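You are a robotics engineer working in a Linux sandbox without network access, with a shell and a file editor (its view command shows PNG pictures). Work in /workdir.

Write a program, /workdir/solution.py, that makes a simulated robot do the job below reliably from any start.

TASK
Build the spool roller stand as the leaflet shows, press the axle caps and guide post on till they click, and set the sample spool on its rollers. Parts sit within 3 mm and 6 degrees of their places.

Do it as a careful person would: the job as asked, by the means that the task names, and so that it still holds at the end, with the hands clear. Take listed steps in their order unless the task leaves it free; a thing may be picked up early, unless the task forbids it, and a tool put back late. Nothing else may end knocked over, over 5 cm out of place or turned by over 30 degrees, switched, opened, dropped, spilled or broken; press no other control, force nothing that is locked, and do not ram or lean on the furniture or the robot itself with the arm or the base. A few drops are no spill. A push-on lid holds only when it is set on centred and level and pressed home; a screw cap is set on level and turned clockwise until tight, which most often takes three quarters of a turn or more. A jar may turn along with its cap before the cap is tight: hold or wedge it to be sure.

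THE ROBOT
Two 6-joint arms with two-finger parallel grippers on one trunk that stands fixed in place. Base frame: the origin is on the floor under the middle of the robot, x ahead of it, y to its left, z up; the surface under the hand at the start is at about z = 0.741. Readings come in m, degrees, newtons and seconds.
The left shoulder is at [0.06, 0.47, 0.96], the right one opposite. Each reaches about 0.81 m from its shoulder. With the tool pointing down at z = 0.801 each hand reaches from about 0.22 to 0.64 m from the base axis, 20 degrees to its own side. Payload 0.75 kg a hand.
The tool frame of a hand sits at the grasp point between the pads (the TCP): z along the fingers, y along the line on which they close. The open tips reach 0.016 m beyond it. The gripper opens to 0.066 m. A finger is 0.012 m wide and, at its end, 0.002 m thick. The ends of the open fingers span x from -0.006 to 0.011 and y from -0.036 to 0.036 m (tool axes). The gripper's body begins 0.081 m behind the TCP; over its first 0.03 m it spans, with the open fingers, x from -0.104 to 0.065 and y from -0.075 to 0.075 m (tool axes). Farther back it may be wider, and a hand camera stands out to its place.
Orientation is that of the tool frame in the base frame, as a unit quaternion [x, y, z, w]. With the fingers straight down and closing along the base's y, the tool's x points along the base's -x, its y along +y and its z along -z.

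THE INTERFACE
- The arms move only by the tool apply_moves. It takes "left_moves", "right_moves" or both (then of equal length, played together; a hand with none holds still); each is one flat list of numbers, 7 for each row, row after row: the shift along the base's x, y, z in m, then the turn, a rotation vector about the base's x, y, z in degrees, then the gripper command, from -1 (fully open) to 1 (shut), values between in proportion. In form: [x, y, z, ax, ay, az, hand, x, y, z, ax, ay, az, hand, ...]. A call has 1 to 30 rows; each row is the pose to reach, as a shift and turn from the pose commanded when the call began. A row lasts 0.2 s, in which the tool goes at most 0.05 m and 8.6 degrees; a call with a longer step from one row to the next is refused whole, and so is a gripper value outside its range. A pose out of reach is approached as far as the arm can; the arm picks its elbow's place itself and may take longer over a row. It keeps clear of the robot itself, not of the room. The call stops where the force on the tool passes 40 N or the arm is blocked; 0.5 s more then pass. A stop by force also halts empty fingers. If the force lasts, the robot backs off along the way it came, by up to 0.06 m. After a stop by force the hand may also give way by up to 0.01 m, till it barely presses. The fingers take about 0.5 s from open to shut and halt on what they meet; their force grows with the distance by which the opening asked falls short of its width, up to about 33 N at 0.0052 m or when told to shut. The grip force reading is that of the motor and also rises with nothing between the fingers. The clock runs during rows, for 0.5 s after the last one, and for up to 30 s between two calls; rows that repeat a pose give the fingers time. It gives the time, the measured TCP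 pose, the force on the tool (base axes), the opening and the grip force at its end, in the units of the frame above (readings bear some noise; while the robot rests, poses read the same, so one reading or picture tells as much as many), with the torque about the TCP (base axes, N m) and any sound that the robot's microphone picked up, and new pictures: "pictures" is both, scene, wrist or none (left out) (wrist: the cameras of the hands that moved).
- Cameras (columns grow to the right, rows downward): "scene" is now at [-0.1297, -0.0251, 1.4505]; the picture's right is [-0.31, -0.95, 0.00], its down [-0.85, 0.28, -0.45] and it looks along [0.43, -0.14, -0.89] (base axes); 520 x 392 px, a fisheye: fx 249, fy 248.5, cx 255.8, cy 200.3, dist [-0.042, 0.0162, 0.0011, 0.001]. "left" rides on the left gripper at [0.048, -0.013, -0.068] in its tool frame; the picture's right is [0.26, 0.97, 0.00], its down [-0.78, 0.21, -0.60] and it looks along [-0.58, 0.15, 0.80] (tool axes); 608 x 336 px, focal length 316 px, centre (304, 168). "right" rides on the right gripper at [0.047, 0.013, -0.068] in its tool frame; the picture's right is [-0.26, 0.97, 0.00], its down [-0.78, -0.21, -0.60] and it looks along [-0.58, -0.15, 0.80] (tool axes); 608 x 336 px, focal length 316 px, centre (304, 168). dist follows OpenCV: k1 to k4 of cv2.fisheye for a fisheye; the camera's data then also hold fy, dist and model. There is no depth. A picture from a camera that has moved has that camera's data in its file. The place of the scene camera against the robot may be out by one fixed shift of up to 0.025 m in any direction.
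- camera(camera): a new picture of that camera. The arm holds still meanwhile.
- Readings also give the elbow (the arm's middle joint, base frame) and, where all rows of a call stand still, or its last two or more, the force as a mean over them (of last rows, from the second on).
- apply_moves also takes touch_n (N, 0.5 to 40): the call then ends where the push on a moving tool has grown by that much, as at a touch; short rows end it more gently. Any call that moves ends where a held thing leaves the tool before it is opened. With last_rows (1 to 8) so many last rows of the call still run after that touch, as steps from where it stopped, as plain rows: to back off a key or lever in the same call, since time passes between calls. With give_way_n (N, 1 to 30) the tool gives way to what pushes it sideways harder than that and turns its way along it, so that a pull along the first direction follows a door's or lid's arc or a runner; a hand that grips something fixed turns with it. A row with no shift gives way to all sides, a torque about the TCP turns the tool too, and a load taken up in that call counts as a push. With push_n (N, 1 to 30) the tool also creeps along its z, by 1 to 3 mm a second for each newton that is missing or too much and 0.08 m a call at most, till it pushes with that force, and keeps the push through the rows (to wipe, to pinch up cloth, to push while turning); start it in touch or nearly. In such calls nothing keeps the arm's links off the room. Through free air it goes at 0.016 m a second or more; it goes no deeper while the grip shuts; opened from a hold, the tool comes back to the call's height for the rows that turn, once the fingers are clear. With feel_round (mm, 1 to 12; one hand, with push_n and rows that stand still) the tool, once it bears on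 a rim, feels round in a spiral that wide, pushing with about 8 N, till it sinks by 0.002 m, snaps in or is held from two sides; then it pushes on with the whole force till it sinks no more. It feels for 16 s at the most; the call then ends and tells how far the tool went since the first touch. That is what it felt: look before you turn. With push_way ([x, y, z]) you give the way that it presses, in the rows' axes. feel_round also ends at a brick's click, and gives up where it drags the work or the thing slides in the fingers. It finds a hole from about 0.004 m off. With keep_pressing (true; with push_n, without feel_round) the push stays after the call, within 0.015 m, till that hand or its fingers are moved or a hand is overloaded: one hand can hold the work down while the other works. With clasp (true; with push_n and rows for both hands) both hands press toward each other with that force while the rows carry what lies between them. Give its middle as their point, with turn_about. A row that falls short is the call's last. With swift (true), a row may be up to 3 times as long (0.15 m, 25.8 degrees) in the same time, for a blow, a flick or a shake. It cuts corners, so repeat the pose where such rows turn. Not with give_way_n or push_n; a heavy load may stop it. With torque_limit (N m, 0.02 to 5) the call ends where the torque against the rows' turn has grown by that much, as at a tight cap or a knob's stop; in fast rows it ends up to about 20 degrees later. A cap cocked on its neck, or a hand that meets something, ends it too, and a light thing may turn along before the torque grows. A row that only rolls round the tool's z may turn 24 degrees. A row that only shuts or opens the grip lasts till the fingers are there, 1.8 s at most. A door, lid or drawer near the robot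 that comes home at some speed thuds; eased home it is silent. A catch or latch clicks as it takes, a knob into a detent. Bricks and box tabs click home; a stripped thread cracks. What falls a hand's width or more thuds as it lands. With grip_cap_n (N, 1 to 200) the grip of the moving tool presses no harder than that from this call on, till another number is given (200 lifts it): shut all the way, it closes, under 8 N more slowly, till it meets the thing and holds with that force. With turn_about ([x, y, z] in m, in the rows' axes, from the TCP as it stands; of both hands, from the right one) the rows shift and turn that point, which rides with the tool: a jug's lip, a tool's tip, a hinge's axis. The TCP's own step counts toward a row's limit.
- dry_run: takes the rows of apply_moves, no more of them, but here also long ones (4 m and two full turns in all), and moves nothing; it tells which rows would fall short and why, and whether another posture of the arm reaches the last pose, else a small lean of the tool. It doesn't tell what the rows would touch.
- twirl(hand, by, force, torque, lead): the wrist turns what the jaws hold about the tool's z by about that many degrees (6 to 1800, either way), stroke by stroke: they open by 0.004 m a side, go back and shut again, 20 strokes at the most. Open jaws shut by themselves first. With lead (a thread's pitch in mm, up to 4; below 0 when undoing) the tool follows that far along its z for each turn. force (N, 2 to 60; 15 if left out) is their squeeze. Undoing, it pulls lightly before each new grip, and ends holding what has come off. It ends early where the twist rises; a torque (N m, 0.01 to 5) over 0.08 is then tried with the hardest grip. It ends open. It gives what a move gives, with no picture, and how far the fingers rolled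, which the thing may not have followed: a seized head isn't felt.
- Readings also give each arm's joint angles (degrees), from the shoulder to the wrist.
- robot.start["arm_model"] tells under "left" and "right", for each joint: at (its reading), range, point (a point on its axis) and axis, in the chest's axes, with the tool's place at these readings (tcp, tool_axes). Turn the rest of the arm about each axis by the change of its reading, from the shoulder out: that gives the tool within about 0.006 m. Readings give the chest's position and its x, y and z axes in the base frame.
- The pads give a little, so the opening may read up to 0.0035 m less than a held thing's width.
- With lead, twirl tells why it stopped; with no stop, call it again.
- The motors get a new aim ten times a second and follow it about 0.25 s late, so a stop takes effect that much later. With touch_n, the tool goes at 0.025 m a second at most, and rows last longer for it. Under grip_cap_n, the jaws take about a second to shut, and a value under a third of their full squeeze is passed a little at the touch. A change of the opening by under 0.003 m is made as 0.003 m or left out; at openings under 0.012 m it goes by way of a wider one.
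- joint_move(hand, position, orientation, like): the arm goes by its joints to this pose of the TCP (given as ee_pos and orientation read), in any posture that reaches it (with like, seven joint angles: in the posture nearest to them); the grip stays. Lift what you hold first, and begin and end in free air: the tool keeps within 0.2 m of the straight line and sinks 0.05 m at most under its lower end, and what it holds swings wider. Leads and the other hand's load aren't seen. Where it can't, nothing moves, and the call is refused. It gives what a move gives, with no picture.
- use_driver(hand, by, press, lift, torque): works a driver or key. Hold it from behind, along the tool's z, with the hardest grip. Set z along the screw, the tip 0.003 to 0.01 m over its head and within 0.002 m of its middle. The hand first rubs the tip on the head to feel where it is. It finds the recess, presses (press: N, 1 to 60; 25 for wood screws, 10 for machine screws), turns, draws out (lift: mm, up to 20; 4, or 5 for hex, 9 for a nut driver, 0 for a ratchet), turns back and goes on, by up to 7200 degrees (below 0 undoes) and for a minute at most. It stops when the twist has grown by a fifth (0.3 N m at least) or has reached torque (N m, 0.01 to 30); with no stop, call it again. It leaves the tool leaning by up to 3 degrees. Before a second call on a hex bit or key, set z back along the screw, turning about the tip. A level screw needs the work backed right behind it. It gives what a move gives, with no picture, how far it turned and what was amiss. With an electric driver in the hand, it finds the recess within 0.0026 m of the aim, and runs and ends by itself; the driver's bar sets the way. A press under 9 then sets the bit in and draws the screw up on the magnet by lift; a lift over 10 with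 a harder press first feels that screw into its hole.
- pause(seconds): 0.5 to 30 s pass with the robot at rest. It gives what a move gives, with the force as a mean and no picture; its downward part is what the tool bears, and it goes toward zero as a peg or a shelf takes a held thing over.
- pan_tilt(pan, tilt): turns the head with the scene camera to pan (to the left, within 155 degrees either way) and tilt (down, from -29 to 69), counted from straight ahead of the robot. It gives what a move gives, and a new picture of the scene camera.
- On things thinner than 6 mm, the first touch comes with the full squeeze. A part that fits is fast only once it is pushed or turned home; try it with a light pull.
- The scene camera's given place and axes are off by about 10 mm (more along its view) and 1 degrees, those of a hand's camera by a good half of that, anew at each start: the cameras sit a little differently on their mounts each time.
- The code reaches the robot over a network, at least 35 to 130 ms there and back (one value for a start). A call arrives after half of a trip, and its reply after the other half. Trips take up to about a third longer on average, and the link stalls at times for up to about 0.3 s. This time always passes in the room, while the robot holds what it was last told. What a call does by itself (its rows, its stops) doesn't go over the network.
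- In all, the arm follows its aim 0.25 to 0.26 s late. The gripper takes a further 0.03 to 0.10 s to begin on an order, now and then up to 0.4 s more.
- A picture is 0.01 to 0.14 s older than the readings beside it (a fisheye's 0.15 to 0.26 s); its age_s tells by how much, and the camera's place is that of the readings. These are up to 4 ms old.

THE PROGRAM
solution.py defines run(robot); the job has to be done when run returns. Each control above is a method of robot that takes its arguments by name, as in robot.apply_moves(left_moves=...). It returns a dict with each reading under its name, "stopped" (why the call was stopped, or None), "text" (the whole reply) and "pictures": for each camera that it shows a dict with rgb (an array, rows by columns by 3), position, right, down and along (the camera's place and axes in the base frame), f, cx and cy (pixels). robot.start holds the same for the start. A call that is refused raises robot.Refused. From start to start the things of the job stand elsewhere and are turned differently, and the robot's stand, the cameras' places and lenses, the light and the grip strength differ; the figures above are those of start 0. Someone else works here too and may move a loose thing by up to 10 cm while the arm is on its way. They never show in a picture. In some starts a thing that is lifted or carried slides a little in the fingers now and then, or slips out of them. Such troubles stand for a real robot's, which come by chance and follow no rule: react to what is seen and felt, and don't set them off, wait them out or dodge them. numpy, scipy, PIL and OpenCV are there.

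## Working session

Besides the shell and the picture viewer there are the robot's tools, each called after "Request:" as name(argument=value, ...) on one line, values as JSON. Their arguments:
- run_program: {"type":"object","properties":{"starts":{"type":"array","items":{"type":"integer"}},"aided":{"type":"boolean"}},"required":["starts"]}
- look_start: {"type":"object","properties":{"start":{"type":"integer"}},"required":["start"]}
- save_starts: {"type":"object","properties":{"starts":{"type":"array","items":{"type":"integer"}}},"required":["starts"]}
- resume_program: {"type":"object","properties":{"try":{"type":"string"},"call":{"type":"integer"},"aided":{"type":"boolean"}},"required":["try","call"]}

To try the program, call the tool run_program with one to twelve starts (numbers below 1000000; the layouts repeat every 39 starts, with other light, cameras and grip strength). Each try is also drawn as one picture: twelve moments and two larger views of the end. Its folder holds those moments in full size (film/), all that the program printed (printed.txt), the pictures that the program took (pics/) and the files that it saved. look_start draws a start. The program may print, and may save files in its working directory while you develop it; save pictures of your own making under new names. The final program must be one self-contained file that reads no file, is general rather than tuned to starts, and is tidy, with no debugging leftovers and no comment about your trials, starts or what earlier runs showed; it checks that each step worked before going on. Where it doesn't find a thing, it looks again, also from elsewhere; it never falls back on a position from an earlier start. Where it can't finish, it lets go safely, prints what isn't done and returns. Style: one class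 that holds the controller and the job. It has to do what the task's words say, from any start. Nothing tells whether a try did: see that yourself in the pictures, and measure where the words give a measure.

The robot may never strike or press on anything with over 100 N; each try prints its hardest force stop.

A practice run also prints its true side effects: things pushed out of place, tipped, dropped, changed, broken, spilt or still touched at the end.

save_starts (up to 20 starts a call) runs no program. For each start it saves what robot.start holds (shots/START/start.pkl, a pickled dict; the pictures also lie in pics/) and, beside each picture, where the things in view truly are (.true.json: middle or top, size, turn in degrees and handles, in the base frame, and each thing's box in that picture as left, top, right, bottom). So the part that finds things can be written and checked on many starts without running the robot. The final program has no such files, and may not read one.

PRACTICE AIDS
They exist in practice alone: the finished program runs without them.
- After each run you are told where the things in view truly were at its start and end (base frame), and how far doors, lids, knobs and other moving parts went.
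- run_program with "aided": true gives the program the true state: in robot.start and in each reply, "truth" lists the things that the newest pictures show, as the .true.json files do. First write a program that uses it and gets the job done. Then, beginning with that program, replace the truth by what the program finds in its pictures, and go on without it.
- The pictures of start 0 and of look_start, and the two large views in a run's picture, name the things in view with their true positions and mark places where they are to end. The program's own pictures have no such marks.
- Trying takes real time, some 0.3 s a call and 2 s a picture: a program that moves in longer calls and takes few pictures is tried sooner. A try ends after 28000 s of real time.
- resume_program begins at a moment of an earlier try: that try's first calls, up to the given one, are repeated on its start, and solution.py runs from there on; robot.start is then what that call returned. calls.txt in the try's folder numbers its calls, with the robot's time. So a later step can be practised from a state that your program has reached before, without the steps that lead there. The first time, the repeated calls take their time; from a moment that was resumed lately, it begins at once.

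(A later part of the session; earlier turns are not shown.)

```bash
cd /workdir && cat tools/tr.py; python3 - <<'E'
import pickle
L=pickle.load(open('/workdir/runs/034_start12/log.pkl','rb'))
for i,c in enumerate(L['calls']):
    if c[0]=='camera':
        t=c[2]['truth']; t=t['things'] if isinstance(t,dict) else t
        p=L['calls'][i-1][2]
        print(i,[(x['centre'],x['yaw'],x['tilt']) for x in t if x['name']=='roller stand base'], p.get('right_contact_force'),p.get('right_grip_width'))
E
python3 tools/pics.py 034 2 1 45-52 95-97
```

```text
# tr.py RUN from to name... : truth relative to the base
import sys,glob,pickle,numpy as np
L=pickle.load(open(sorted(glob.glob(f'/workdir/runs/{sys.argv[1]}*'))[-1]+'/log.pkl','rb')); B=None
for i,(n,_,r) in enumerate(L['calls']):
    if n!='camera': continue
    T=r['truth']; T=T['things'] if isinstance(T,dict) else T
    for t in T:
        if t['name']=='roller stand base': B=t
    if not int(sys.argv[2])<=i<=int(sys.argv[3]) or B is None: continue
    a=np.radians(B['yaw']); R=np.array([[np.cos(a),np.sin(a),0],[-np.sin(a),np.cos(a),0],[0,0,1]]); o=np.r_[B['centre'][:2],B['foot_top_z'][0]]; s=''
    for t in T:
        p=R@(np.array(t['centre'])-o)*1000
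        if any(w in t['name'] for w in sys.argv[4:]) and 'rack' not in t['name'] and (abs(p[0])<130 and abs(p[1])<100 or 'all' in sys.argv): s+=f" |{t['name'].split()[-1][:3]} {p[0]:.0f} {p[1]:.0f} {p[2]:.0f} y{(t['yaw']-B['yaw']+180)%360-180:.0f} t{t['tilt']}"
    print(i,list(r['pictures'])[0][0],f"B {o[0]*1000:.0f} {o[1]*1000:.0f} {B['yaw']:.0f}",s)
4 [([0.438, 0.041, 0.757], -90.0, 0)] [4.1, 3.8, -2.8] 0.0281
26 [([0.438, 0.041, 0.757], -90.0, 0)] [-4.4, -2.8, 2.1] 0.0184
27 [([0.438, 0.041, 0.757], -90.0, 0)] None None
50 [([0.438, 0.041, 0.757], -90.0, 0)] [-2.4, -4.9, 3.4] 0.0184
52 [([0.438, 0.041, 0.757], -90.0, 0)] [-4.6, -6.9, 3.1] 0.0184
55 [([0.438, 0.041, 0.757], -90.0, 0)] [0.4, -1.0, 1.6] 0.0184
58 [([0.438, 0.041, 0.757], -89.0, 0)] [1.9, 1.2, -3.8] 0.0184
61 [([0.438, 0.041, 0.757], -89.0, 0)] [-0.9, -2.6, 1.5] 0.0184
64 [([0.438, 0.041, 0.757], -89.0, 0)] [0.6, -2.5, -1.7] 0.0184
67 [([0.438, 0.041, 0.757], -89.0, 0)] [-0.3, -5.0, 0.5] 0.0179
71 [([0.438, 0.041, 0.757], -89.0, 0)] [0.2, -4.8, 1.6] 0.0161
74 [([0.438, 0.042, 0.757], -89.0, 0)] [1.1, -3.4, -3.5] 0.0161
78 [([0.438, 0.042, 0.757], -89.0, 0)] [0.4, -6.0, 0.6] 0.0161
81 [([0.438, 0.042, 0.757], -89.0, 0)] [3.1, -2.1, -4.4] 0.0161
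85 [([0.439, 0.042, 0.757], -89.0, 0)] [0.2, -6.0, 1.0] 0.0161
89 [([0.439, 0.043, 0.757], -88.0, 0)] [-1.8, -7.7, -0.4] 0.0161
93 [([0.439, 0.043, 0.757], -88.0, 0)] [0.5, -5.8, 1.2] 0.0161
96 [([0.439, 0.043, 0.757], -88.0, 0)] [2.2, -3.4, -2.6] 0.0161
```

View /workdir/v/a.png

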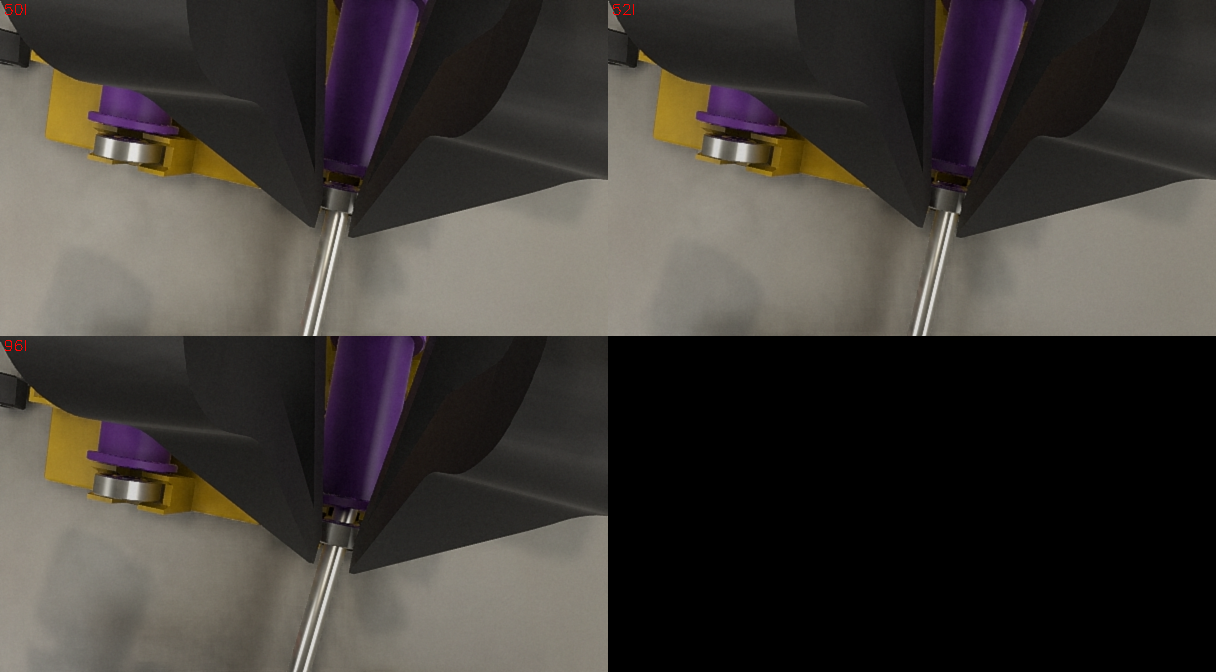

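```bash
cd /workdir && cat > tools/x3.py <<'E'


def rel(b, y):
    T = LAST.truth; B = [t for t in T if t['name'] == 'roller stand base'][0]; F = inv(pose([*B['centre'][:2], B['foot_top_z'][0]], Z * B['yaw'] * DEG)); s = f"B{B['centre'][1]*1000:.0f}"
    for t in T:
        p = apply(F, t['centre']) / MM - [0, y, 24]
        if TN.get(t['name']) in (BEARING, AXLE, ROLLER) and abs(p[1]) < 15 and abs(p[0]) < 130 and (TN[t['name']] is AXLE or p[2] > .5 or abs(t['tilt'] - 90) > 1):
            s += f" |{p[0]:.0f} {p[1]:.0f} {p[2]:.0f} t{t['tilt']-90}"
    return s
def insert(self, arm, grip, step, seat, backing):
    helper = self.other(arm)
    def go(out, dz=0, free=False, trim=0):
        T = self.base.pose @ pose((step.way * out + trim + Z * dz) * MM) @ seat
        self.drive(arm, inverse(arm.side, self.holding_at(arm, T)), free)
        return apply(inv(self.base.pose @ step.seat) @ arm.load.pose, [step.nose, 50 * MM * X]) / MM + [[52, 0, 0], [-50, 0, 0]]
    self.line_up(arm, grip, step, seat); self.back_up(helper, backing)
    for k in range(3): go(106, 0, True); go(97, 0, True)
    def do(out, dz, force):
        arm.push = self.base.pose[:3, :3] @ -step.way * force
        n, h = go(out, dz); self.look(helper); print(f'>{out:.0f} {dz} F{force}: o{h[0]:.1f} h{h[1]:.1f},{h[2]:.1f} n{n[1]:.1f},{n[2]:.1f}', rel(self, step.seat[1, 3] / MM)); return h[0]
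    do(93, .3, 0); out = do(90.5, .3, 0)
    for force in 1, 2, 4:
        out = do(out + 1, 1.5, 0); out = do(out - 3, 1.5, 0); first = out = do(out - 2, 1.5, force)
        for dz in .7, 0, -.7, -1.5:
            out = do(out - 2, dz, force)
            if out < first - 3: break
        while out < first - 1.5 and out > 2: first, out = out, do(out - 5, -.3, force)
    raise RuntimeError('end')
insert0, Builder.insert = Builder.insert, insert
E
python3 tools/resume.py 025_start12 6 tools/x3.py
```

```text
025_start12 call 338
```

Request:
resume_program(try="025_start12", call=338, aided=true)

```text
start 12: the program ran to its end; ended at 779 s after 109 calls; force stops 0; side effects: rs base is still touched; rs axle is still touched; picture: runs/035_start12/film.png
truly, at the start (base frame, m): roller stand base middle [0.444, -0.046, 0.757], turned -107.0 degrees; blue bearing middle [0.413, 0.212, 0.764], turned -160.0 degrees; blue bearing middle [0.438, 0.145, 0.764], turned -160.0 degrees; blue bearing middle [0.474, 0.235, 0.764], turned -160.0 degrees; blue bearing middle [0.499, 0.167, 0.764], turned -160.0 degrees; flanged roller middle [0.552, 0.225, 0.766], turned -160.0 degrees; flanged roller middle [0.618, 0.249, 0.766], turned -160.0 degrees; steel axle middle [0.392, -0.245, 0.762], turned -6.0 degrees; steel axle middle [0.445, -0.249, 0.762], turned -6.0 degrees; small sample spool middle [0.553, -0.254, 0.818], turned -4.0 degrees; filament guide post middle [0.284, -0.068, 0.778], turned -107.0 degrees; bearing rack middle [0.524, 0.215, 0.755], turned -70.0 degrees; axle rack middle [0.5, -0.25, 0.754], turned -94.0 degrees; planet gear middle [0.507, -0.426, 0.757], turned -86.0 degrees
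truly, at the end (base frame, m): roller stand base middle [0.438, 0.041, 0.757], turned -90.0 degrees; blue bearing middle [0.498, 0.077, 0.768], turned 0.0 degrees; blue bearing middle [0.497, 0.006, 0.771], turned -16.0 degrees; flanged roller middle [0.498, 0.042, 0.767], turned 0.0 degrees; flanged roller middle [0.418, 0.041, 0.767], turned -180.0 degrees; steel axle middle [0.499, -0.048, 0.77], turned -177.0 degrees; small sample spool middle [0.553, -0.254, 0.818], turned -4.0 degrees; filament guide post middle [0.284, -0.068, 0.778], turned -107.0 degrees; bearing rack middle [0.521, 0.214, 0.755], turned -70.0 degrees; axle rack middle [0.5, -0.25, 0.754], turned -94.0 degrees; roller stand leaflet middle [0.786, -0.037, 0.877], turned -97.0 degrees; planet gear middle [0.507, -0.426, 0.757], turned -86.0 degrees; ring gear middle [0.4, -0.526, 0.756], turned -93.0 degrees
>93 0.3 F0: o93.9 h0.3,0.2 n0.7,0.4 B41 |96 1 0 t1
>90 0.3 F0: o90.6 h0.2,0.6 n0.4,0.7 B41 |93 1 0 t1
>92 1.5 F0: o91.2 h-0.3,2.4 n-0.3,2.4 B41 |93 1 2 t1
>88 1.5 F0: o89.0 h0.0,1.6 n0.7,2.2 B41 |36 1 1 t4 |91 1 1 t0
>87 1.5 F1: o88.9 h0.8,1.6 n1.5,1.3 B41 |35 1 1 t5 |91 1 2 t0
>87 0.7 F1: o88.7 h1.1,0.0 n2.2,0.3 B41 |35 1 1 t4 |91 1 1 t-1
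>87 0 F1: o88.6 h0.9,-0.3 n1.6,-0.3 B41 |35 0 0 t5 |91 1 0 t0
>87 -0.7 F1: o88.5 h1.4,-0.5 n2.1,-0.3 B41 |35 1 1 t5 |90 1 0 t-1
>86 -1.5 F1: o88.6 h1.6,-0.9 n2.4,-0.5 B41 |35 1 1 t6 |90 1 0 t-1
>90 1.5 F0: o88.6 h-0.0,1.5 n-0.2,1.9 B41 |35 -2 4 t5 |90 0 3 t-1
>86 1.5 F0: o88.2 h1.6,1.1 n2.4,0.6 B41 |35 1 2 t6 |90 2 1 t-1
>86 1.5 F2: o88.1 h1.3,0.9 n2.4,1.3 B41 |35 1 2 t7 |90 2 2 t-1
>86 0.7 F2: o88.1 h1.3,0.9 n2.2,1.1 B41 |35 1 2 t7 |90 2 2 t-1
>86 0 F2: o87.9 h1.6,0.7 n2.4,1.1 B41 |35 1 2 t7 |90 2 1 t-1
>86 -0.7 F2: o88.2 h1.5,-0.1 n2.7,0.1 B41 |35 1 2 t7 |90 2 1 t-1
>86 -1.5 F2: o87.8 h1.8,-1.0 n2.8,-0.0 B41 |35 1 2 t7 |90 2 0 t-2
>89 1.5 F0: o87.9 h-0.4,1.6 n-0.6,1.6 B41 |35 -3 4 t7 |90 -1 3 t-1
>85 1.5 F0: o87.7 h1.2,1.0 n1.8,0.7 B41 |35 -1 3 t8 |90 1 2 t-1
>86 1.5 F4: o87.7 h0.6,1.5 n1.3,1.2 B41 |35 -1 3 t8 |90 0 2 t-1
>86 0.7 F4: o87.2 h0.9,2.3 n1.3,2.2 B41 |35 -1 3 t8 |89 1 3 t-1
>85 0 F4: o86.9 h0.9,0.7 n1.7,1.0 B41 |35 -1 3 t8 |89 1 2 t-2
>85 -0.7 F4: o86.6 h1.4,0.3 n1.9,0.2 B41 |35 -1 3 t8 |89 1 2 t-2
>85 -1.5 F4: o86.5 h1.5,0.2 n2.0,0.2 B41 |35 -1 3 t8 |89 1 2 t-2
EXC RuntimeError('end') ['build:1377', 'mount:1311', 'insert:1414']
106 calls 28 pics 778.6 s; real 110
```

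```bash
cd /workdir && python3 - <<'E'
s=open('tools/x3.py').read()
a=s.index("def insert"); b=s.index("insert0, Builder")
s=s[:a]+'''def insert(self, arm, grip, step, seat, backing):
    helper = self.other(arm)
    def go(out, dz=0, pitch=0, free=False):
        T = self.base.pose @ pose((step.way * out + Z * dz) * MM) @ step.seat @ at(50, 0, 0, -Y * pitch) @ at(-50) @ inv(step.seat) @ seat
        self.drive(arm, inverse(arm.side, self.holding_at(arm, T)), free)
        return apply(inv(self.base.pose @ step.seat) @ arm.load.pose, [step.nose, 50 * MM * X]) / MM + [[52, 0, 0], [-50, 0, 0]]
    self.line_up(arm, grip, step, seat); self.back_up(helper, backing)
    for k in range(3): go(106, 0, 0, True); go(97, 0, 0, True)
    def do(out, dz, pitch, force=0):
        arm.push = self.base.pose[:3, :3] @ -step.way * force
        n, h = go(out, dz, pitch); self.look(helper); print(f'>{out:.0f} {dz} p{pitch} F{force}: o{h[0]:.1f} h{h[1]:.1f},{h[2]:.1f} n{n[1]:.1f},{n[2]:.1f}', rel(self, step.seat[1, 3] / MM)); return h[0]
    do(93, .5, 0); out = do(90.5, 1, 0); first = out = do(87.5, 1.5, 0)
    for pitch in 1.5, 3, 5, 7, 10:
        out = do(out - 1.2, 0, pitch)
    first = 99
    while out < first - 1.5 and out > 2: first, out = out, do(out - 4, 0, pitch, 1)
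    raise RuntimeError('end')
'''+s[b:]
open('tools/x3.py','w').write(s)
E
python3 tools/resume.py 025_start12 6 tools/x3.py
```

```text
025_start12 call 338
```

Request:
resume_program(try="025_start12", call=338, aided=true)

```text
start 12: the program ran to its end; ended at 766 s after 81 calls; force stops 0; side effects: rs base is still touched; rs axle is still touched; picture: runs/036_start12/film.png
truly, at the start (base frame, m): roller stand base middle [0.444, -0.046, 0.757], turned -107.0 degrees; blue bearing middle [0.413, 0.212, 0.764], turned -160.0 degrees; blue bearing middle [0.438, 0.145, 0.764], turned -160.0 degrees; blue bearing middle [0.474, 0.235, 0.764], turned -160.0 degrees; blue bearing middle [0.499, 0.167, 0.764], turned -160.0 degrees; flanged roller middle [0.552, 0.225, 0.766], turned -160.0 degrees; flanged roller middle [0.618, 0.249, 0.766], turned -160.0 degrees; steel axle middle [0.392, -0.245, 0.762], turned -6.0 degrees; steel axle middle [0.445, -0.249, 0.762], turned -6.0 degrees; small sample spool middle [0.553, -0.254, 0.818], turned -4.0 degrees; filament guide post middle [0.284, -0.068, 0.778], turned -107.0 degrees; bearing rack middle [0.524, 0.215, 0.755], turned -70.0 degrees; axle rack middle [0.5, -0.25, 0.754], turned -94.0 degrees; planet gear middle [0.507, -0.426, 0.757], turned -86.0 degrees
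truly, at the end (base frame, m): roller stand base middle [0.438, 0.041, 0.757], turned -90.0 degrees; blue bearing middle [0.498, 0.077, 0.768], turned 0.0 degrees; blue bearing middle [0.498, 0.005, 0.768], turned 0.0 degrees; flanged roller middle [0.498, 0.042, 0.767], turned 0.0 degrees; flanged roller middle [0.418, 0.041, 0.767], turned -180.0 degrees; steel axle middle [0.501, -0.05, 0.771], turned 179.0 degrees; steel axle middle [0.445, -0.249, 0.762], turned -6.0 degrees; small sample spool middle [0.553, -0.254, 0.818], turned -4.0 degrees; filament guide post middle [0.284, -0.068, 0.778], turned -107.0 degrees; bearing rack middle [0.521, 0.214, 0.755], turned -70.0 degrees; axle rack middle [0.5, -0.25, 0.754], turned -94.0 degrees; roller stand leaflet middle [0.786, -0.037, 0.877], turned -97.0 degrees; planet gear middle [0.507, -0.426, 0.757], turned -86.0 degrees; ring gear middle [0.4, -0.526, 0.756], turned -93.0 degrees
>93 0.5 p0 F0: o93.7 h-0.1,0.6 n-0.2,0.3 B41 |96 0 1 t1
>90 1 p0 F0: o91.0 h0.1,1.3 n0.1,1.0 B41 |93 0 1 t1
>88 1.5 p0 F0: o88.9 h0.6,1.6 n0.6,1.2 B41 |35 1 0 t4 |91 0 2 t1
>88 0 p1.5 F0: o88.9 h1.4,1.4 n2.3,-1.0 B41 |35 1 0 t4 |91 1 2 t1
>88 0 p3 F0: o89.1 h2.6,2.1 n2.9,-2.2 B41 |36 1 0 t4 |91 1 2 t1
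>88 0 p5 F0: o89.1 h3.1,3.4 n4.4,-4.3 B41 |36 1 0 t4 |91 2 3 t2
>88 0 p7 F0: o88.8 h4.8,4.7 n5.8,-6.2 B41 |36 1 0 t4 |91 2 3 t3
>88 0 p10 F0: o89.6 h5.7,5.7 n7.5,-10.4 B41 |92 3 4 t4
>86 0 p10 F1: o89.0 h6.2,5.0 n8.2,-11.6 B41 |91 3 3 t3
EXC RuntimeError('end') ['build:1377', 'mount:1311', 'insert:1412']
78 calls 14 pics 766.1 s; real 85
```

```bash
cd /workdir && wc -l runs/034_start12/calls.txt; tail -n 24 runs/034_start12/calls.txt | cut -c1-60 | head -8; python3 - <<'E'
import pickle
L=pickle.load(open('/workdir/runs/036_start12/log.pkl','rb'))
for i,c in enumerate(L['calls']):
    if c[0]=='camera' and i>55:
        p=L['calls'][i-1][2]
        print(i, p.get('right_contact_force'),p.get('right_wrist_torque'),p.get('right_grip_width'))
E
python3 tools/pics.py 036 2 1 70-78
```

```text
438 runs/034_start12/calls.txt
415 798.1 s apply_moves
416 798.2 s camera
417 799.0 s joint_move
418 799.8 s joint_move
419 806.4 s apply_moves
420 806.4 s camera
421 807.3 s joint_move
422 813.9 s apply_moves
58 [-3.8, -4.9, 2.8] [0.03, 0.03, 0.08] 0.0184
60 [-3.8, -4.7, 2.3] [0.04, 0.0, 0.07] 0.0184
62 [-3.3, -6.2, 2.7] [0.14, 0.01, 0.15] 0.0184
64 [-4.6, -4.3, 4.7] [0.18, 0.02, 0.06] 0.0184
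66 [-3.2, -5.8, 3.2] [0.24, 0.03, 0.02] 0.0184
69 [-3.5, -5.3, 4.0] [0.28, -0.02, -0.01] 0.0184
72 [-3.1, -4.8, 3.6] [0.32, -0.06, -0.05] 0.0184
75 [-1.3, -4.2, 3.5] [0.34, -0.06, -0.1] 0.0186
77 [0.5, -4.1, 4.0] [0.12, -0.01, -0.29] 0.0186
```

View /workdir/v/a.png

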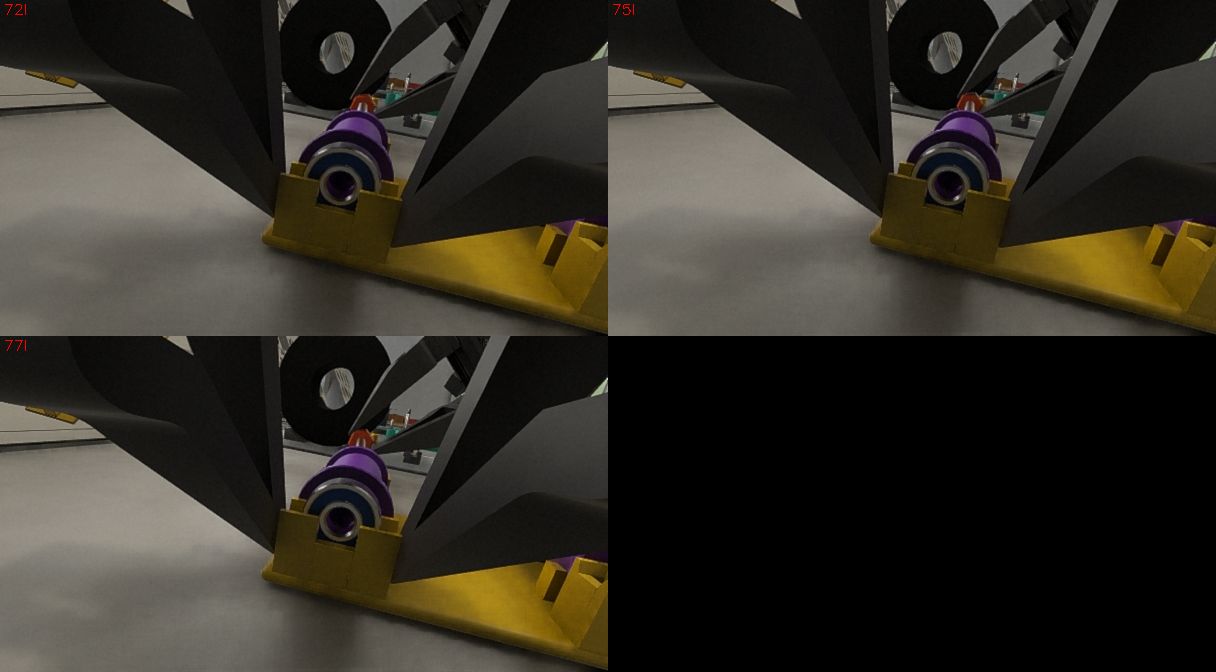

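```bash
cd /workdir && python3 - <<'E'
s=open('tools/x3.py').read()
a=s.index("def insert")
s=s[:a].replace("(TN[t['name']] is AXLE or","(TN[t['name']] is AXLE or p[0]>20 or")+'''def mount(self, n):
    arm, helper = self.arms['right'], self.arms['left']; self.read(self.reply); arm.opening, helper.opening = 0, 9
    self.anchor(arm); self.anchor(helper); self.glide(helper, pose(Z * 20 * MM) @ helper.pose, free=False); self.set_fingers(helper, 60)
    T0 = arm.pose; B = self.base.pose[:3, :3]
    for d in [(0,0,0),(3,0,0),(0,0,0),(-3,0,0),(-6,0,0),(-3,0,0),(0,0,0),(2,0,0),(2,0,2),(0,0,2),(-3,0,2),(0,0,2),(0,0,6),(0,0,12),(0,0,16)]:
        if d[2] == 6: self.glide(helper, pose(Z * 20 * MM) @ helper.pose)
        self.drive(arm, inverse('right', pose(B @ d * MM) @ T0), False); self.look(helper)
        print(d, (B.T @ gap(T0, arm.pose)[:3] / MM).round(1), rel(self, 60))
    raise RuntimeError('end')
Builder.mount = mount
'''
open('tools/x4.py','w').write(s)
E
python3 tools/resume.py 025_start12 6 tools/x4.py
```

```text
025_start12 call 338
```

Request:
resume_program(try="034_start12", call=412, aided=true)

```text
start 12: the program ran to its end; ended at 812 s after 41 calls; force stops 0; side effects: rs axle is still touched; picture: runs/037_start12/film.png
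truly, at the start (base frame, m): roller stand base middle [0.444, -0.046, 0.757], turned -107.0 degrees; blue bearing middle [0.413, 0.212, 0.764], turned -160.0 degrees; blue bearing middle [0.438, 0.145, 0.764], turned -160.0 degrees; blue bearing middle [0.474, 0.235, 0.764], turned -160.0 degrees; blue bearing middle [0.499, 0.167, 0.764], turned -160.0 degrees; flanged roller middle [0.552, 0.225, 0.766], turned -160.0 degrees; flanged roller middle [0.618, 0.249, 0.766], turned -160.0 degrees; steel axle middle [0.392, -0.245, 0.762], turned -6.0 degrees; steel axle middle [0.445, -0.249, 0.762], turned -6.0 degrees; small sample spool middle [0.553, -0.254, 0.818], turned -4.0 degrees; filament guide post middle [0.284, -0.068, 0.778], turned -107.0 degrees; bearing rack middle [0.524, 0.215, 0.755], turned -70.0 degrees; axle rack middle [0.5, -0.25, 0.754], turned -94.0 degrees; planet gear middle [0.507, -0.426, 0.757], turned -86.0 degrees
truly, at the end (base frame, m): roller stand base middle [0.438, 0.042, 0.757], turned -89.0 degrees; blue bearing middle [0.498, 0.079, 0.768], turned 1.0 degrees; blue bearing middle [0.499, 0.008, 0.787], turned 3.0 degrees; blue bearing middle [0.418, 0.078, 0.768], turned 1.0 degrees; flanged roller middle [0.498, 0.044, 0.767], turned 1.0 degrees; flanged roller middle [0.418, 0.042, 0.767], turned -179.0 degrees; steel axle middle [0.499, -0.042, 0.786], turned -173.0 degrees; small sample spool middle [0.553, -0.254, 0.818], turned -4.0 degrees; filament guide post middle [0.284, -0.068, 0.778], turned -107.0 degrees; axle rack middle [0.5, -0.25, 0.754], turned -94.0 degrees; bearing rack middle [0.521, 0.214, 0.755], turned -70.0 degrees; roller stand leaflet middle [0.786, -0.037, 0.877], turned -97.0 degrees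; planet gear middle [0.507, -0.426, 0.757], turned -86.0 degrees
(0, 0, 0) [0. 0. 0.] B41 |35 0 0 t0 |85 -0 -1 t-1
(3, 0, 0) [ 1.1 -1.3  1.3] B41 |36 -2 2 t0 |86 -2 1 t-1
(0, 0, 0) [ 1.2 -0.3  0.3] B41 |36 0 0 t0 |86 1 -1 t-1
(-3, 0, 0) [-0.2  0.5  0.2] B42 |36 0 0 t0 |86 -0 -1 t-1
(-6, 0, 0) [-2.3  1.7 -0.2] B43 |36 -0 0 t-1 |86 -2 -1 t-1
(-3, 0, 0) [-2.4  0.5  0.8] B43 |36 -2 2 t-1 |86 -3 0 t-2
(0, 0, 0) [-1.  -0.2  2.1] B43 |37 -3 4 t-1 |87 -4 2 t-2
(2, 0, 0) [-0.5 -0.7  1.6] B42 |36 -3 3 t-1 |86 -2 1 t-2
(2, 0, 2) [ 0.6 -1.   3.2] B42 |37 -3 4 t-1 |87 -3 3 t-2
(0, 0, 2) [ 0.6 -0.9  1.9] B42 |37 -1 3 t-1 |87 -2 2 t-2
(-3, 0, 2) [-0.3  0.4  1. ] B42 |36 0 1 t0 |86 -0 0 t-1
(0, 0, 2) [-0.7 -0.9  2.8] B42 |36 -2 4 t-1 |86 -1 3 t-2
(0, 0, 6) [-0.5 -0.8  7. ] B42 |36 -2 8 t-1 |86 -2 7 t-2
(0, 0, 12) [ 1.2 -0.1 12. ] B42 |38 -1 12 t0 |88 -1 11 t-1
(0, 0, 16) [-1.   0.8 18.1] B42 |35 0 19 t-1 |85 -0 18 t-2
EXC RuntimeError('end') ['build:1377', 'mount:1404']
38 calls 15 pics 812.2 s; real 34
```

```bash
cd /workdir && python3 - <<'E'
s=open('tools/x3.py').read()
a=s.index("def insert"); b=s.index("insert0, Builder")
s=s[:a]+'''def insert(self, arm, grip, step, seat, backing):
    helper = self.other(arm)
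    def go(out, trim=0, free=False):
        T = self.base.pose @ pose((step.way * out + trim) * MM) @ seat
        self.drive(arm, inverse(arm.side, self.holding_at(arm, T)), free)
        return apply(inv(self.base.pose @ step.seat) @ arm.load.pose, [step.nose, 50 * MM * X]) / MM + [[52, 0, 0], [-50, 0, 0]]
    self.line_up(arm, grip, step, seat); self.back_up(helper, backing); stay = helper.q
    for k in range(3): go(106, 0, True); go(97, 0, True)
    want = np.array([0, -.5, -.7]); trim = want.copy(); go(93, trim); out = go(89, trim)[1][0]; force = 0
    for k in range(26):
        arm.push = self.base.pose[:3, :3] @ -step.way * force
        helper.push = -Z * 16 - arm.push * .7; self.drive(helper, stay, False)
        n, h = go(out - .7, trim); trim[1:] -= .4 * (h - want)[1:]; gain, out = out - h[0], h[0]
        self.look(helper); print(f'F{force:.0f}/{-self.reply["right_contact_force"][1]:.0f} o{h[0]:.1f} h{h[1]:.1f},{h[2]:.1f} n{n[1]:.1f},{n[2]:.1f}', rel(self, step.seat[1, 3] / MM))
        force += 2.5 if gain < 1 else 0
        if force > 33 or out < 0: break
    raise RuntimeError('end')
'''+s[b:]
open('tools/x3.py','w').write(s)
E
python3 tools/resume.py 025_start12 6 tools/x3.py
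```

```text
025_start12 call 338
```

Request:
resume_program(try="025_start12", call=338, aided=true)

```text
start 12: the program ran to its end; ended at 809 s after 151 calls; force stops 0; side effects: rs base is still touched; rs axle is still touched; picture: runs/038_start12/film.png
truly, at the start (base frame, m): roller stand base middle [0.444, -0.046, 0.757], turned -107.0 degrees; blue bearing middle [0.413, 0.212, 0.764], turned -160.0 degrees; blue bearing middle [0.438, 0.145, 0.764], turned -160.0 degrees; blue bearing middle [0.474, 0.235, 0.764], turned -160.0 degrees; blue bearing middle [0.499, 0.167, 0.764], turned -160.0 degrees; flanged roller middle [0.552, 0.225, 0.766], turned -160.0 degrees; flanged roller middle [0.618, 0.249, 0.766], turned -160.0 degrees; steel axle middle [0.392, -0.245, 0.762], turned -6.0 degrees; steel axle middle [0.445, -0.249, 0.762], turned -6.0 degrees; small sample spool middle [0.553, -0.254, 0.818], turned -4.0 degrees; filament guide post middle [0.284, -0.068, 0.778], turned -107.0 degrees; bearing rack middle [0.524, 0.215, 0.755], turned -70.0 degrees; axle rack middle [0.5, -0.25, 0.754], turned -94.0 degrees; planet gear middle [0.507, -0.426, 0.757], turned -86.0 degrees
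truly, at the end (base frame, m): roller stand base middle [0.437, 0.042, 0.757], turned -90.0 degrees; blue bearing middle [0.493, 0.079, 0.774], turned -8.0 degrees; blue bearing middle [0.497, 0.006, 0.769], turned 0.0 degrees; flanged roller middle [0.495, 0.042, 0.771], turned 14.0 degrees; flanged roller middle [0.417, 0.042, 0.767], turned -180.0 degrees; steel axle middle [0.496, 0.024, 0.77], turned -177.0 degrees; steel axle middle [0.445, -0.249, 0.762], turned -6.0 degrees; small sample spool middle [0.553, -0.254, 0.818], turned -4.0 degrees; filament guide post middle [0.284, -0.068, 0.778], turned -107.0 degrees; bearing rack middle [0.521, 0.214, 0.755], turned -70.0 degrees; axle rack middle [0.5, -0.25, 0.754], turned -94.0 degrees; roller stand leaflet middle [0.786, -0.037, 0.877], turned -97.0 degrees
F0/-3 o89.2 h-0.5,-0.9 n-0.6,-0.7 B41 |93 -3 0 t0
F0/5 o89.7 h-0.3,-0.4 n-0.0,-0.7 B41 |93 -2 0 t1
F2/0 o89.1 h-0.9,-0.7 n-0.6,-0.8 B41 |92 -3 0 t0
F5/10 o88.9 h-0.6,-0.8 n-0.6,-0.7 B41 |92 -3 0 t0
F8/11 o87.1 h-0.1,0.4 n-0.6,0.5 B41 |36 -1 1 t6 |90 -3 1 t0
F8/14 o86.9 h0.5,-0.3 n0.3,-0.5 B41 |36 -1 1 t6 |90 -2 1 t0
F10/6 o87.0 h0.2,-0.5 n0.7,-0.4 B41 |36 -1 0 t6 |90 -3 0 t0
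F12/12 o86.8 h-1.0,-1.3 n-0.1,-0.5 B41 |35 0 0 t6 |89 -1 0 t-1
F15/17 o85.8 h-1.4,-0.9 n-1.2,-0.2 B41 |35 0 0 t6 |88 -1 0 t0
F15/20 o85.0 h-1.2,-0.5 n-1.1,0.1 B41 |35 0 1 t6 |87 -1 1 t0
F18/22 o82.7 h-0.9,-0.1 n-1.2,0.3 B41 |35 0 1 t6 |85 -1 1 t0
F18/22 o77.0 h-2.5,1.3 n-3.1,2.0 B41 |35 0 1 t6 |79 -2 1 t1
F18/21 o69.8 h-2.5,1.2 n-3.6,2.1 B41 |35 0 1 t6 |72 -2 1 t1
F18/23 o61.7 h-1.7,1.0 n-3.2,2.2 B41 |35 0 1 t6 |65 -1 1 t1
F18/22 o53.3 h-1.8,1.4 n-3.3,2.5 B41 |35 0 1 t6 |56 -1 1 t1
F18/22 o45.3 h-0.4,0.5 n-2.0,1.7 B41 |35 0 1 t6 |49 0 1 t1
F18/22 o37.2 h-0.3,0.6 n-1.9,1.7 B41 |35 0 1 t6 |41 0 1 t1
F18/23 o28.8 h-0.1,0.6 n-1.6,1.6 B41 |35 0 1 t6 |32 0 1 t1
F18/23 o20.9 h0.0,0.3 n-1.2,2.0 B41 |35 0 1 t6 |25 0 1 t0
F18/24 o14.2 h0.8,-0.2 n-0.3,0.7 B41 |-37 0 1 t-6 |35 0 1 t6 |19 0 1 t0
F18/24 o7.0 h-0.0,0.5 n-1.4,1.4 B41 |-37 -4 5 t-6 |35 -1 2 t5 |-1 -3 3 t3 |18 -2 2 t-3
F18/26 o3.6 h0.5,-1.3 n0.3,-0.6 B41 |-37 -4 9 t-3 |35 -1 1 t2 |0 -3 5 t6 |18 -2 3 t-6
F18/28 o-1.4 h-0.1,-0.5 n-1.2,0.1 B42 |-37 -4 6 t-6 |36 0 1 t1 |0 -2 3 t4 |18 -1 2 t-4
EXC RuntimeError('end') ['build:1377', 'mount:1311', 'insert:1412']
148 calls 28 pics 809.2 s; real 176
```

```bash
cd /workdir && python3 - <<'E'
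import pickle
L=pickle.load(open('/workdir/runs/038_start12/log.pkl','rb'))
for i,c in enumerate(L['calls']):
    if c[0]=='camera' and (i>118 or i<62):
        p=L['calls'][i-1][2]
        if 'right_grip_width' in p: print(i, p.get('right_contact_force'),p.get('right_wrist_torque'),p.get('right_grip_width'),p.get('right_grip_force'),p.get('left_contact_force'))
E
python3 - <<'E'
import cv2,glob
f=sorted(glob.glob('/workdir/runs/038_start12/film/*'))[-1]; print(f,cv2.imread(f).shape, cv2.imread('/workdir/runs/038_start12/film.png').shape)
E
python3 tools/pics.py 038 2 0.9 130-148
```

```text
4 [4.1, 3.8, -2.8] [-0.02, -0.07, -0.02] 0.0281 0.0 [4.8, -0.2, 0.6]
25 [-4.4, -2.6, 2.6] [-0.07, 0.0, -0.05] 0.0184 32.8 [-0.8, -0.2, -0.4]
31 [-3.2, -3.8, 2.9] [-0.07, -0.01, -0.08] 0.0184 32.9 [7.2, -3.7, -3.4]
47 [-3.7, -2.9, 2.9] [-0.06, -0.04, -0.04] 0.0184 32.9 [1.9, -1.9, 8.9]
121 [-3.0, -23.2, 4.9] [0.05, 0.04, 0.0] 0.0184 32.5 [3.4, 10.8, 12.8]
125 [-2.7, -22.7, 5.1] [-0.03, -0.03, -0.01] 0.0184 33.1 [3.7, 12.2, 12.7]
129 [-2.5, -24.4, 5.2] [0.02, -0.01, 0.03] 0.0182 33.4 [3.3, 11.2, 12.5]
135 [-2.0, -23.6, 4.7] [0.01, -0.01, -0.02] 0.0161 33.0 [3.0, 10.1, 13.4]
142 [-3.7, -25.8, 5.0] [0.02, -0.03, 0.03] 0.0161 33.0 [2.6, 12.2, 12.4]
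147 [-4.8, -27.5, 7.7] [0.12, -0.03, 0.14] 0.0064 33.0 [2.0, 13.6, 13.1]
/workdir/runs/038_start12/film/11_809s.png (400, 640, 3) (1000, 1280, 3)
```

View /workdir/v/a.png

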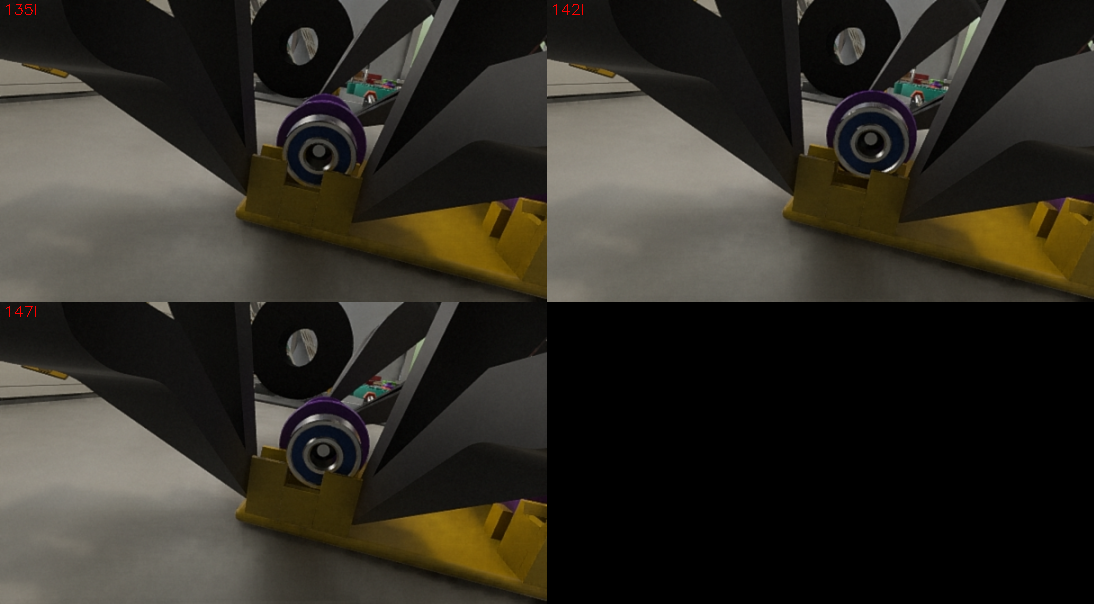

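```bash
cd /workdir && cat tools/ed.py && cat tools/feas.py | head -50 && cat tools/fake.py | head -80
```

```text
import glob,re
def _find(a):
    F=[f for f in sorted(glob.glob('/workdir/src/*.py')) if a in open(f).read()]
    assert len(F)==1 and open(F[0]).read().count(a)==1,(F,a[:70]); return F[0],open(F[0]).read()
def sub(a,b):
    f,s=_find(a); open(f,'w').write(s.replace(a,b))
def fn(name,b):
    """replace a whole function or method (b may be empty or hold several)"""
    f,s=_find(f'def {name}('); m=re.search(rf'^( *)def {name}\(.*\n(?:(?:\1 .*)?\n)*',s,re.M); old=m.group(0); tail=old[len(old.rstrip('\n')):]
    open(f,'w').write(s.replace(old,b.strip('\n')+tail if b else ''))
def fsub(f,a,b):
    s=open(f).read(); assert a in s,a[:70]; open(f,'w').write(s.replace(a,b))
exec(open('/workdir/tools/dev.py').read())
sys.path.insert(0,'/workdir/tools'); from lay import things as truth
def layout(s):
    tr=truth(s); rng=np.random.default_rng(s); out=[]; z=[t for t in tr if t['name']=='roller stand base'][0]['foot_top_z'][0]
    for t in tr:
        k={'roller stand base':BASE,'bearing rack':BEARING_RACK,'axle rack':AXLE_RACK,'filament guide post':POST,'black axle cap':CAP}.get(t['name'])
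        if k is None: continue
        T=pose([*t['centre'][:2],z],Z*(t['yaw']+180*(k is CAP))*DEG)@k.rests[0]
        out.append(Record(name=len(out),kind=k,pose=T,on=None)); p=out[-1]
        for kk,L in k.holds: out.append(Record(name=len(out),kind=kk,pose=T@L,on=p))
    br,ar=[[t for t in out if t.kind is k][0] for k in (BEARING_RACK,AXLE_RACK)]
    u=ar.pose[:3,3]-br.pose[:3,3]
    while sum(t.kind is CAP for t in out)<2:
        p=apply(br.pose,[rng.uniform(-.13,.13),rng.uniform(-.22,-.15),0]); T=pose(p,Z*(np.arctan2(u[1],u[0])+rng.uniform(-.6,.6)))@CAP.rests[0]
        if not any(collide(CAP.shape,T,t.kind.shape,t.pose,.03) for t in out): out.append(Record(name=len(out),kind=CAP,pose=T,on=None))
    return out,z
if __name__=='__main__':
  for s in range(39):
    th,z=layout(s); t0=time.time(); o=f'{s:2d}'; left=list(th)
    for k in (BASE,BEARING,ROLLER,AXLE,CAP,POST,SPOOL):
        o+=' |'
        for t in [t for t in th if t.kind is k]:
            left.remove(t); p=choose_grip(HANDS,k,[make_station(t.pose,k.alike,LIFT[:3,3],[(x.kind.shape,x.pose) for x in left])],z)
            o+=' ----' if p is None else f' {p.side[0]}{p.cost:.1f}'
    print(o,f'{time.time()-t0:.1f}s')
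# kinematic stand-in for logic tests: fake.py start...
import os; os.environ['OPENBLAS_NUM_THREADS']=os.environ['OMP_NUM_THREADS']='1'
import glob,sys
_main=__name__; __name__='x'; exec(open('/workdir/tools/feas.py').read()); cv2.setNumThreads(1)
exec(compile(open('/workdir/tools/hook.py').read(),'/workdir/tools/hook.py','exec'))
RGB=np.array([dict(nothing=(200,200,200),yellow=(200,160,20),orange=(220,80,20),purple=(100,40,150),green=(90,160,20),blue=(30,80,170),black=(30,30,30),grey=(120,120,125),steel=(160,160,165),unseen=(30,30,30))[c] for c in PALETTE],np.uint8)
class Fake:
    class Refused(Exception): pass
    def __init__(s,n):
        s.th,s.z=layout(n); st=pickle.load(open(f'/workdir/shots/{n}/start.pkl','rb')); s.t=0; s.held={}; s.w={h:.066 for h in HANDS}; s.text=''
        s.q={h:read_joints(h,st) for h in HANDS}; s.cmd={h:forward(h,s.q[h]) for h in HANDS}; s.start=st
        s.M={h:inv(forward(h,s.q[h]))@campose(st['pictures'][h]) for h in HANDS}; s.base=[t for t in s.th if t.kind is BASE][0]
    def reply(s):
        r=dict(time=s.t,stopped=None,text=s.text); s.text=''
        for h in HANDS:
            T=forward(h,s.q[h]); r.update({h+'_joint angles':np.insert(s.q[h]*JOINT_SIGNS[h]/DEG,2,0).tolist(),h+'_ee_pos':T[:3,3],h+'_orientation':Rotation.from_matrix(T[:3,:3]).as_quat(),h+'_grip_width':s.w[h],h+'_contact_force':[0,0,0]})
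        return r
    def joint_move(s,hand,position,orientation,like): s.cmd[hand]=pose(position,Rotation.from_quat(orientation).as_rotvec()); return s.reply()
    def pause(s,seconds): return s.reply()
    def apply_moves(s,**k):
        f=sys._getframe()
        while not isinstance(f.f_locals.get('self'),Builder): f=f.f_back
        b=f.f_locals['self']
        for h in HANDS:
            if h+'_moves' not in k: continue
            R=np.reshape(k[h+'_moves'],(-1,7)); P=[s.cmd[h]]+[moved(s.cmd[h],r[:6]*[1,1,1,DEG,DEG,DEG]) for r in R]; G=np.array([gap(a,c) for a,c in zip(P,P[1:])])
            if len(R)>30 or norm(G[:,:3],axis=1).max()>.05 or norm(G[:,3:],axis=1).max()>8.6*DEG: raise s.Refused('long')
            s.cmd[h]=P[-1]; s.t+=len(R)*.2+.5; a=inverse(h,P[-1]); q=s.q[h]
            if h in s.held and s.held[h][0].kind in (CAP,POST) and min(norm((inv(s.base.pose)@s.held[h][0].pose-x.seat)[:3,3]) for x in STEPS[8:11])<.004: s.text='a click'
            if norm(b.arms[h].push)<5:
                for _ in range(4):
                    e=a+sag(h,q)-jacobian(h,q,forward(h,q)[:3,3])[2]*(s.held[h][0].kind.weight if h in s.held else 0)/STIFFNESS; q=np.clip(s.q[h],e-friction(h,q),e+friction(h,q))
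            s.q[h]=q; T=forward(h,q); w=.033*(1-R[-1,6])
            if h in s.held:
                t,L=s.held[h]; D=T@L@inv(t.pose)
                for x in s.th:
                    if x is t or x.on is t: x.pose=D@x.pose
                if w>s.w[h]:
                    del s.held[h]; s.w[h]=w; p=(inv(s.base.pose)@t.pose)[:3,3]; t.on=s.base if t is not s.base and abs(p[0])<.06 and abs(p[1])<.08 and p[2]>.018 else None
            elif w<.001:
                tip=apply(T,FINGERTIPS-Z*.001); t=min(s.th,key=lambda t:distance(t.kind.shape,apply(inv(t.pose),tip[None]))[0]+(1 if t.kind.holds else 0))
                s.w[h]=min(t.kind.grips,key=lambda g:min(norm(gap(t.pose@S@g.tool,T)*[30,30,30,1,1,1]) for S in t.kind.alike)).width-.001; s.held[h]=t,inv(T)@t.pose; t.on=None
            else: s.w[h]=w
        return s.reply()
    def camera(s,camera):
        h=camera; C=forward(h,s.q[h])@s.M[h]; v=Record(camera=C,focal=632,centre=np.array([607.5,335.5]),hidden=np.zeros((672,1216)))
        o=HANDS[h=='left']; B=[(t.kind.shape,t.pose) for t in sorted(s.th,key=lambda t:-norm(t.pose[:3,3]-C[:3,3])-(t.kind in (BASE,BEARING_RACK,AXLE_RACK)))]
        im=render(v,B+hand_bodies(forward(o,s.q[o]),round(s.w[o]*1000))+[(finger_shape(round(s.w[h]*1000,1)),forward(h,s.q[h]))])
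        N={id(k):n for n,k in TN.items()}
        return dict(text='',truth=[dict(name=N[id(t.kind)],centre=t.pose[:3,3].copy(),foot_top_z=[t.pose[2,3]],yaw=round(np.arctan2(t.pose[1,0],t.pose[0,0])/DEG),tilt=0) for t in s.th],
                    pictures={h:dict(rgb=cv2.resize(RGB[im],(608,336),interpolation=cv2.INTER_AREA),f=316,cx=304,cy=168)})
if _main=='__main__':
    n=int(sys.argv[1]); d=f'/workdir/runs/fake{n}_'; os.makedirs(d,exist_ok=True); os.chdir(d); F=Fake(n); run(F)
    _print(n,'worst seat miss mm',[round(min(norm((inv(F.base.pose)@t.pose)[:3,3]-st.seat[:3,3]) for t in F.th if t.kind is st.kind)*1000) for st in STEPS])
```

```bash
cd /workdir && python3 - <<'E'
s=open('tools/x3.py').read()
a=s.index("def insert"); b=s.index("insert0, Builder")
s=s[:a]+'''def nudges(point, toward, closing, width, leans, spare, ways=(1, -1)):
    grips = pinches(point, closing, width, leans, spare=spare, ways=ways)
    for grip in grips:
        grip.tool = grip.tool @ pose(-5 * MM * X * np.sign((grip.tool[:3, 0] @ toward).round(3)))
    return grips
def feed(self, arm, goal, way, limit, helper, down, share, y, rise=2):
    stay, force, trim = helper.q, 0, np.zeros(3); err = lambda: apply(arm.pose, FINGERTIPS) - apply(goal, FINGERTIPS); out = err() @ way
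    while force < limit and out > 0:
        arm.push = -way * force; helper.push = -Z * down + way * force * share; self.drive(helper, stay, False)
        self.drive(arm, inverse(arm.side, pose(way * (out - MM) + trim) @ goal), False)
        e = err(); gain, out = out - e @ way, e @ way; trim -= .4 * (e - way * out); h = self.base.pose[:3, :3].T @ e / MM
        self.look(helper); print(f'F{force:.0f}/{self.reply[arm.side + "_contact_force"] @ way:.0f} o{h[0]:.1f} {h[1]:.1f},{h[2]:.1f}', rel(self, y))
        force += rise if gain < 2 * MM else -1 if gain > 6 * MM else 0
    self.ease_off(arm, helper)
def insert(self, arm, grip, step, seat, backing):
    helper = self.other(arm); y = step.seat[1, 3] / MM
    self.line_up(arm, grip, step, seat); B = self.base.pose; way = B[:3, 0]
    g = nudges((36.5, y, 34), -Z, Y, 0, [-40], 9, [-1])[0]; T = B @ g.tool
    self.set_fingers(helper, 9); self.travel(helper, T @ BACK_OFF); self.glide(helper, pose(Z * 4 * MM) @ T, within=.8 * MM); self.glide(helper, pose(-Z * MM) @ T, free=False)
    for out in 106, 97, 106, 97, 93, 90: self.glide(arm, self.holding_at(arm, B @ at(out) @ seat), free=out > 95)
    feed(self, arm, self.holding_at(arm, B @ at(66) @ seat), way, 20, helper, 20, .25, y, 1.5)
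    self.release(arm, grip); self.release(helper, g)
    p = nudges((60 + 57 + 12, y, 26), -X, Y, 0, [45], 0, [1])[0]; P = B @ p.tool; print(strain(arm.side, P), strain(arm.side, B @ at(-72) @ p.tool))
    self.set_fingers(arm, 0); self.travel(arm, P @ BACK_OFF); self.glide(arm, P, within=MM)
    g = nudges((22, y, 26), X, Y, 24, [-35], 9, [-1])[0]; T = B @ g.tool
    self.set_fingers(helper, 33); self.travel(helper, T @ BACK_OFF); self.close_on(helper, self.base, g); helper.push = -Z * 8; self.drive(helper, helper.q, False)
    self.glide(arm, B @ at(-8) @ p.tool, stride=3 * MM, free=False)
    feed(self, arm, B @ at(-76) @ p.tool, way, 34, helper, 8, .85, y, 3)
    self.release(arm, p); self.release(helper, g); self.look(helper); print(rel(self, y))
    raise RuntimeError('end')
'''+s[b:]
open('tools/x3.py','w').write(s)
E
python3 tools/resume.py 025_start12 6 tools/x3.py
```

```text
025_start12 call 338
```

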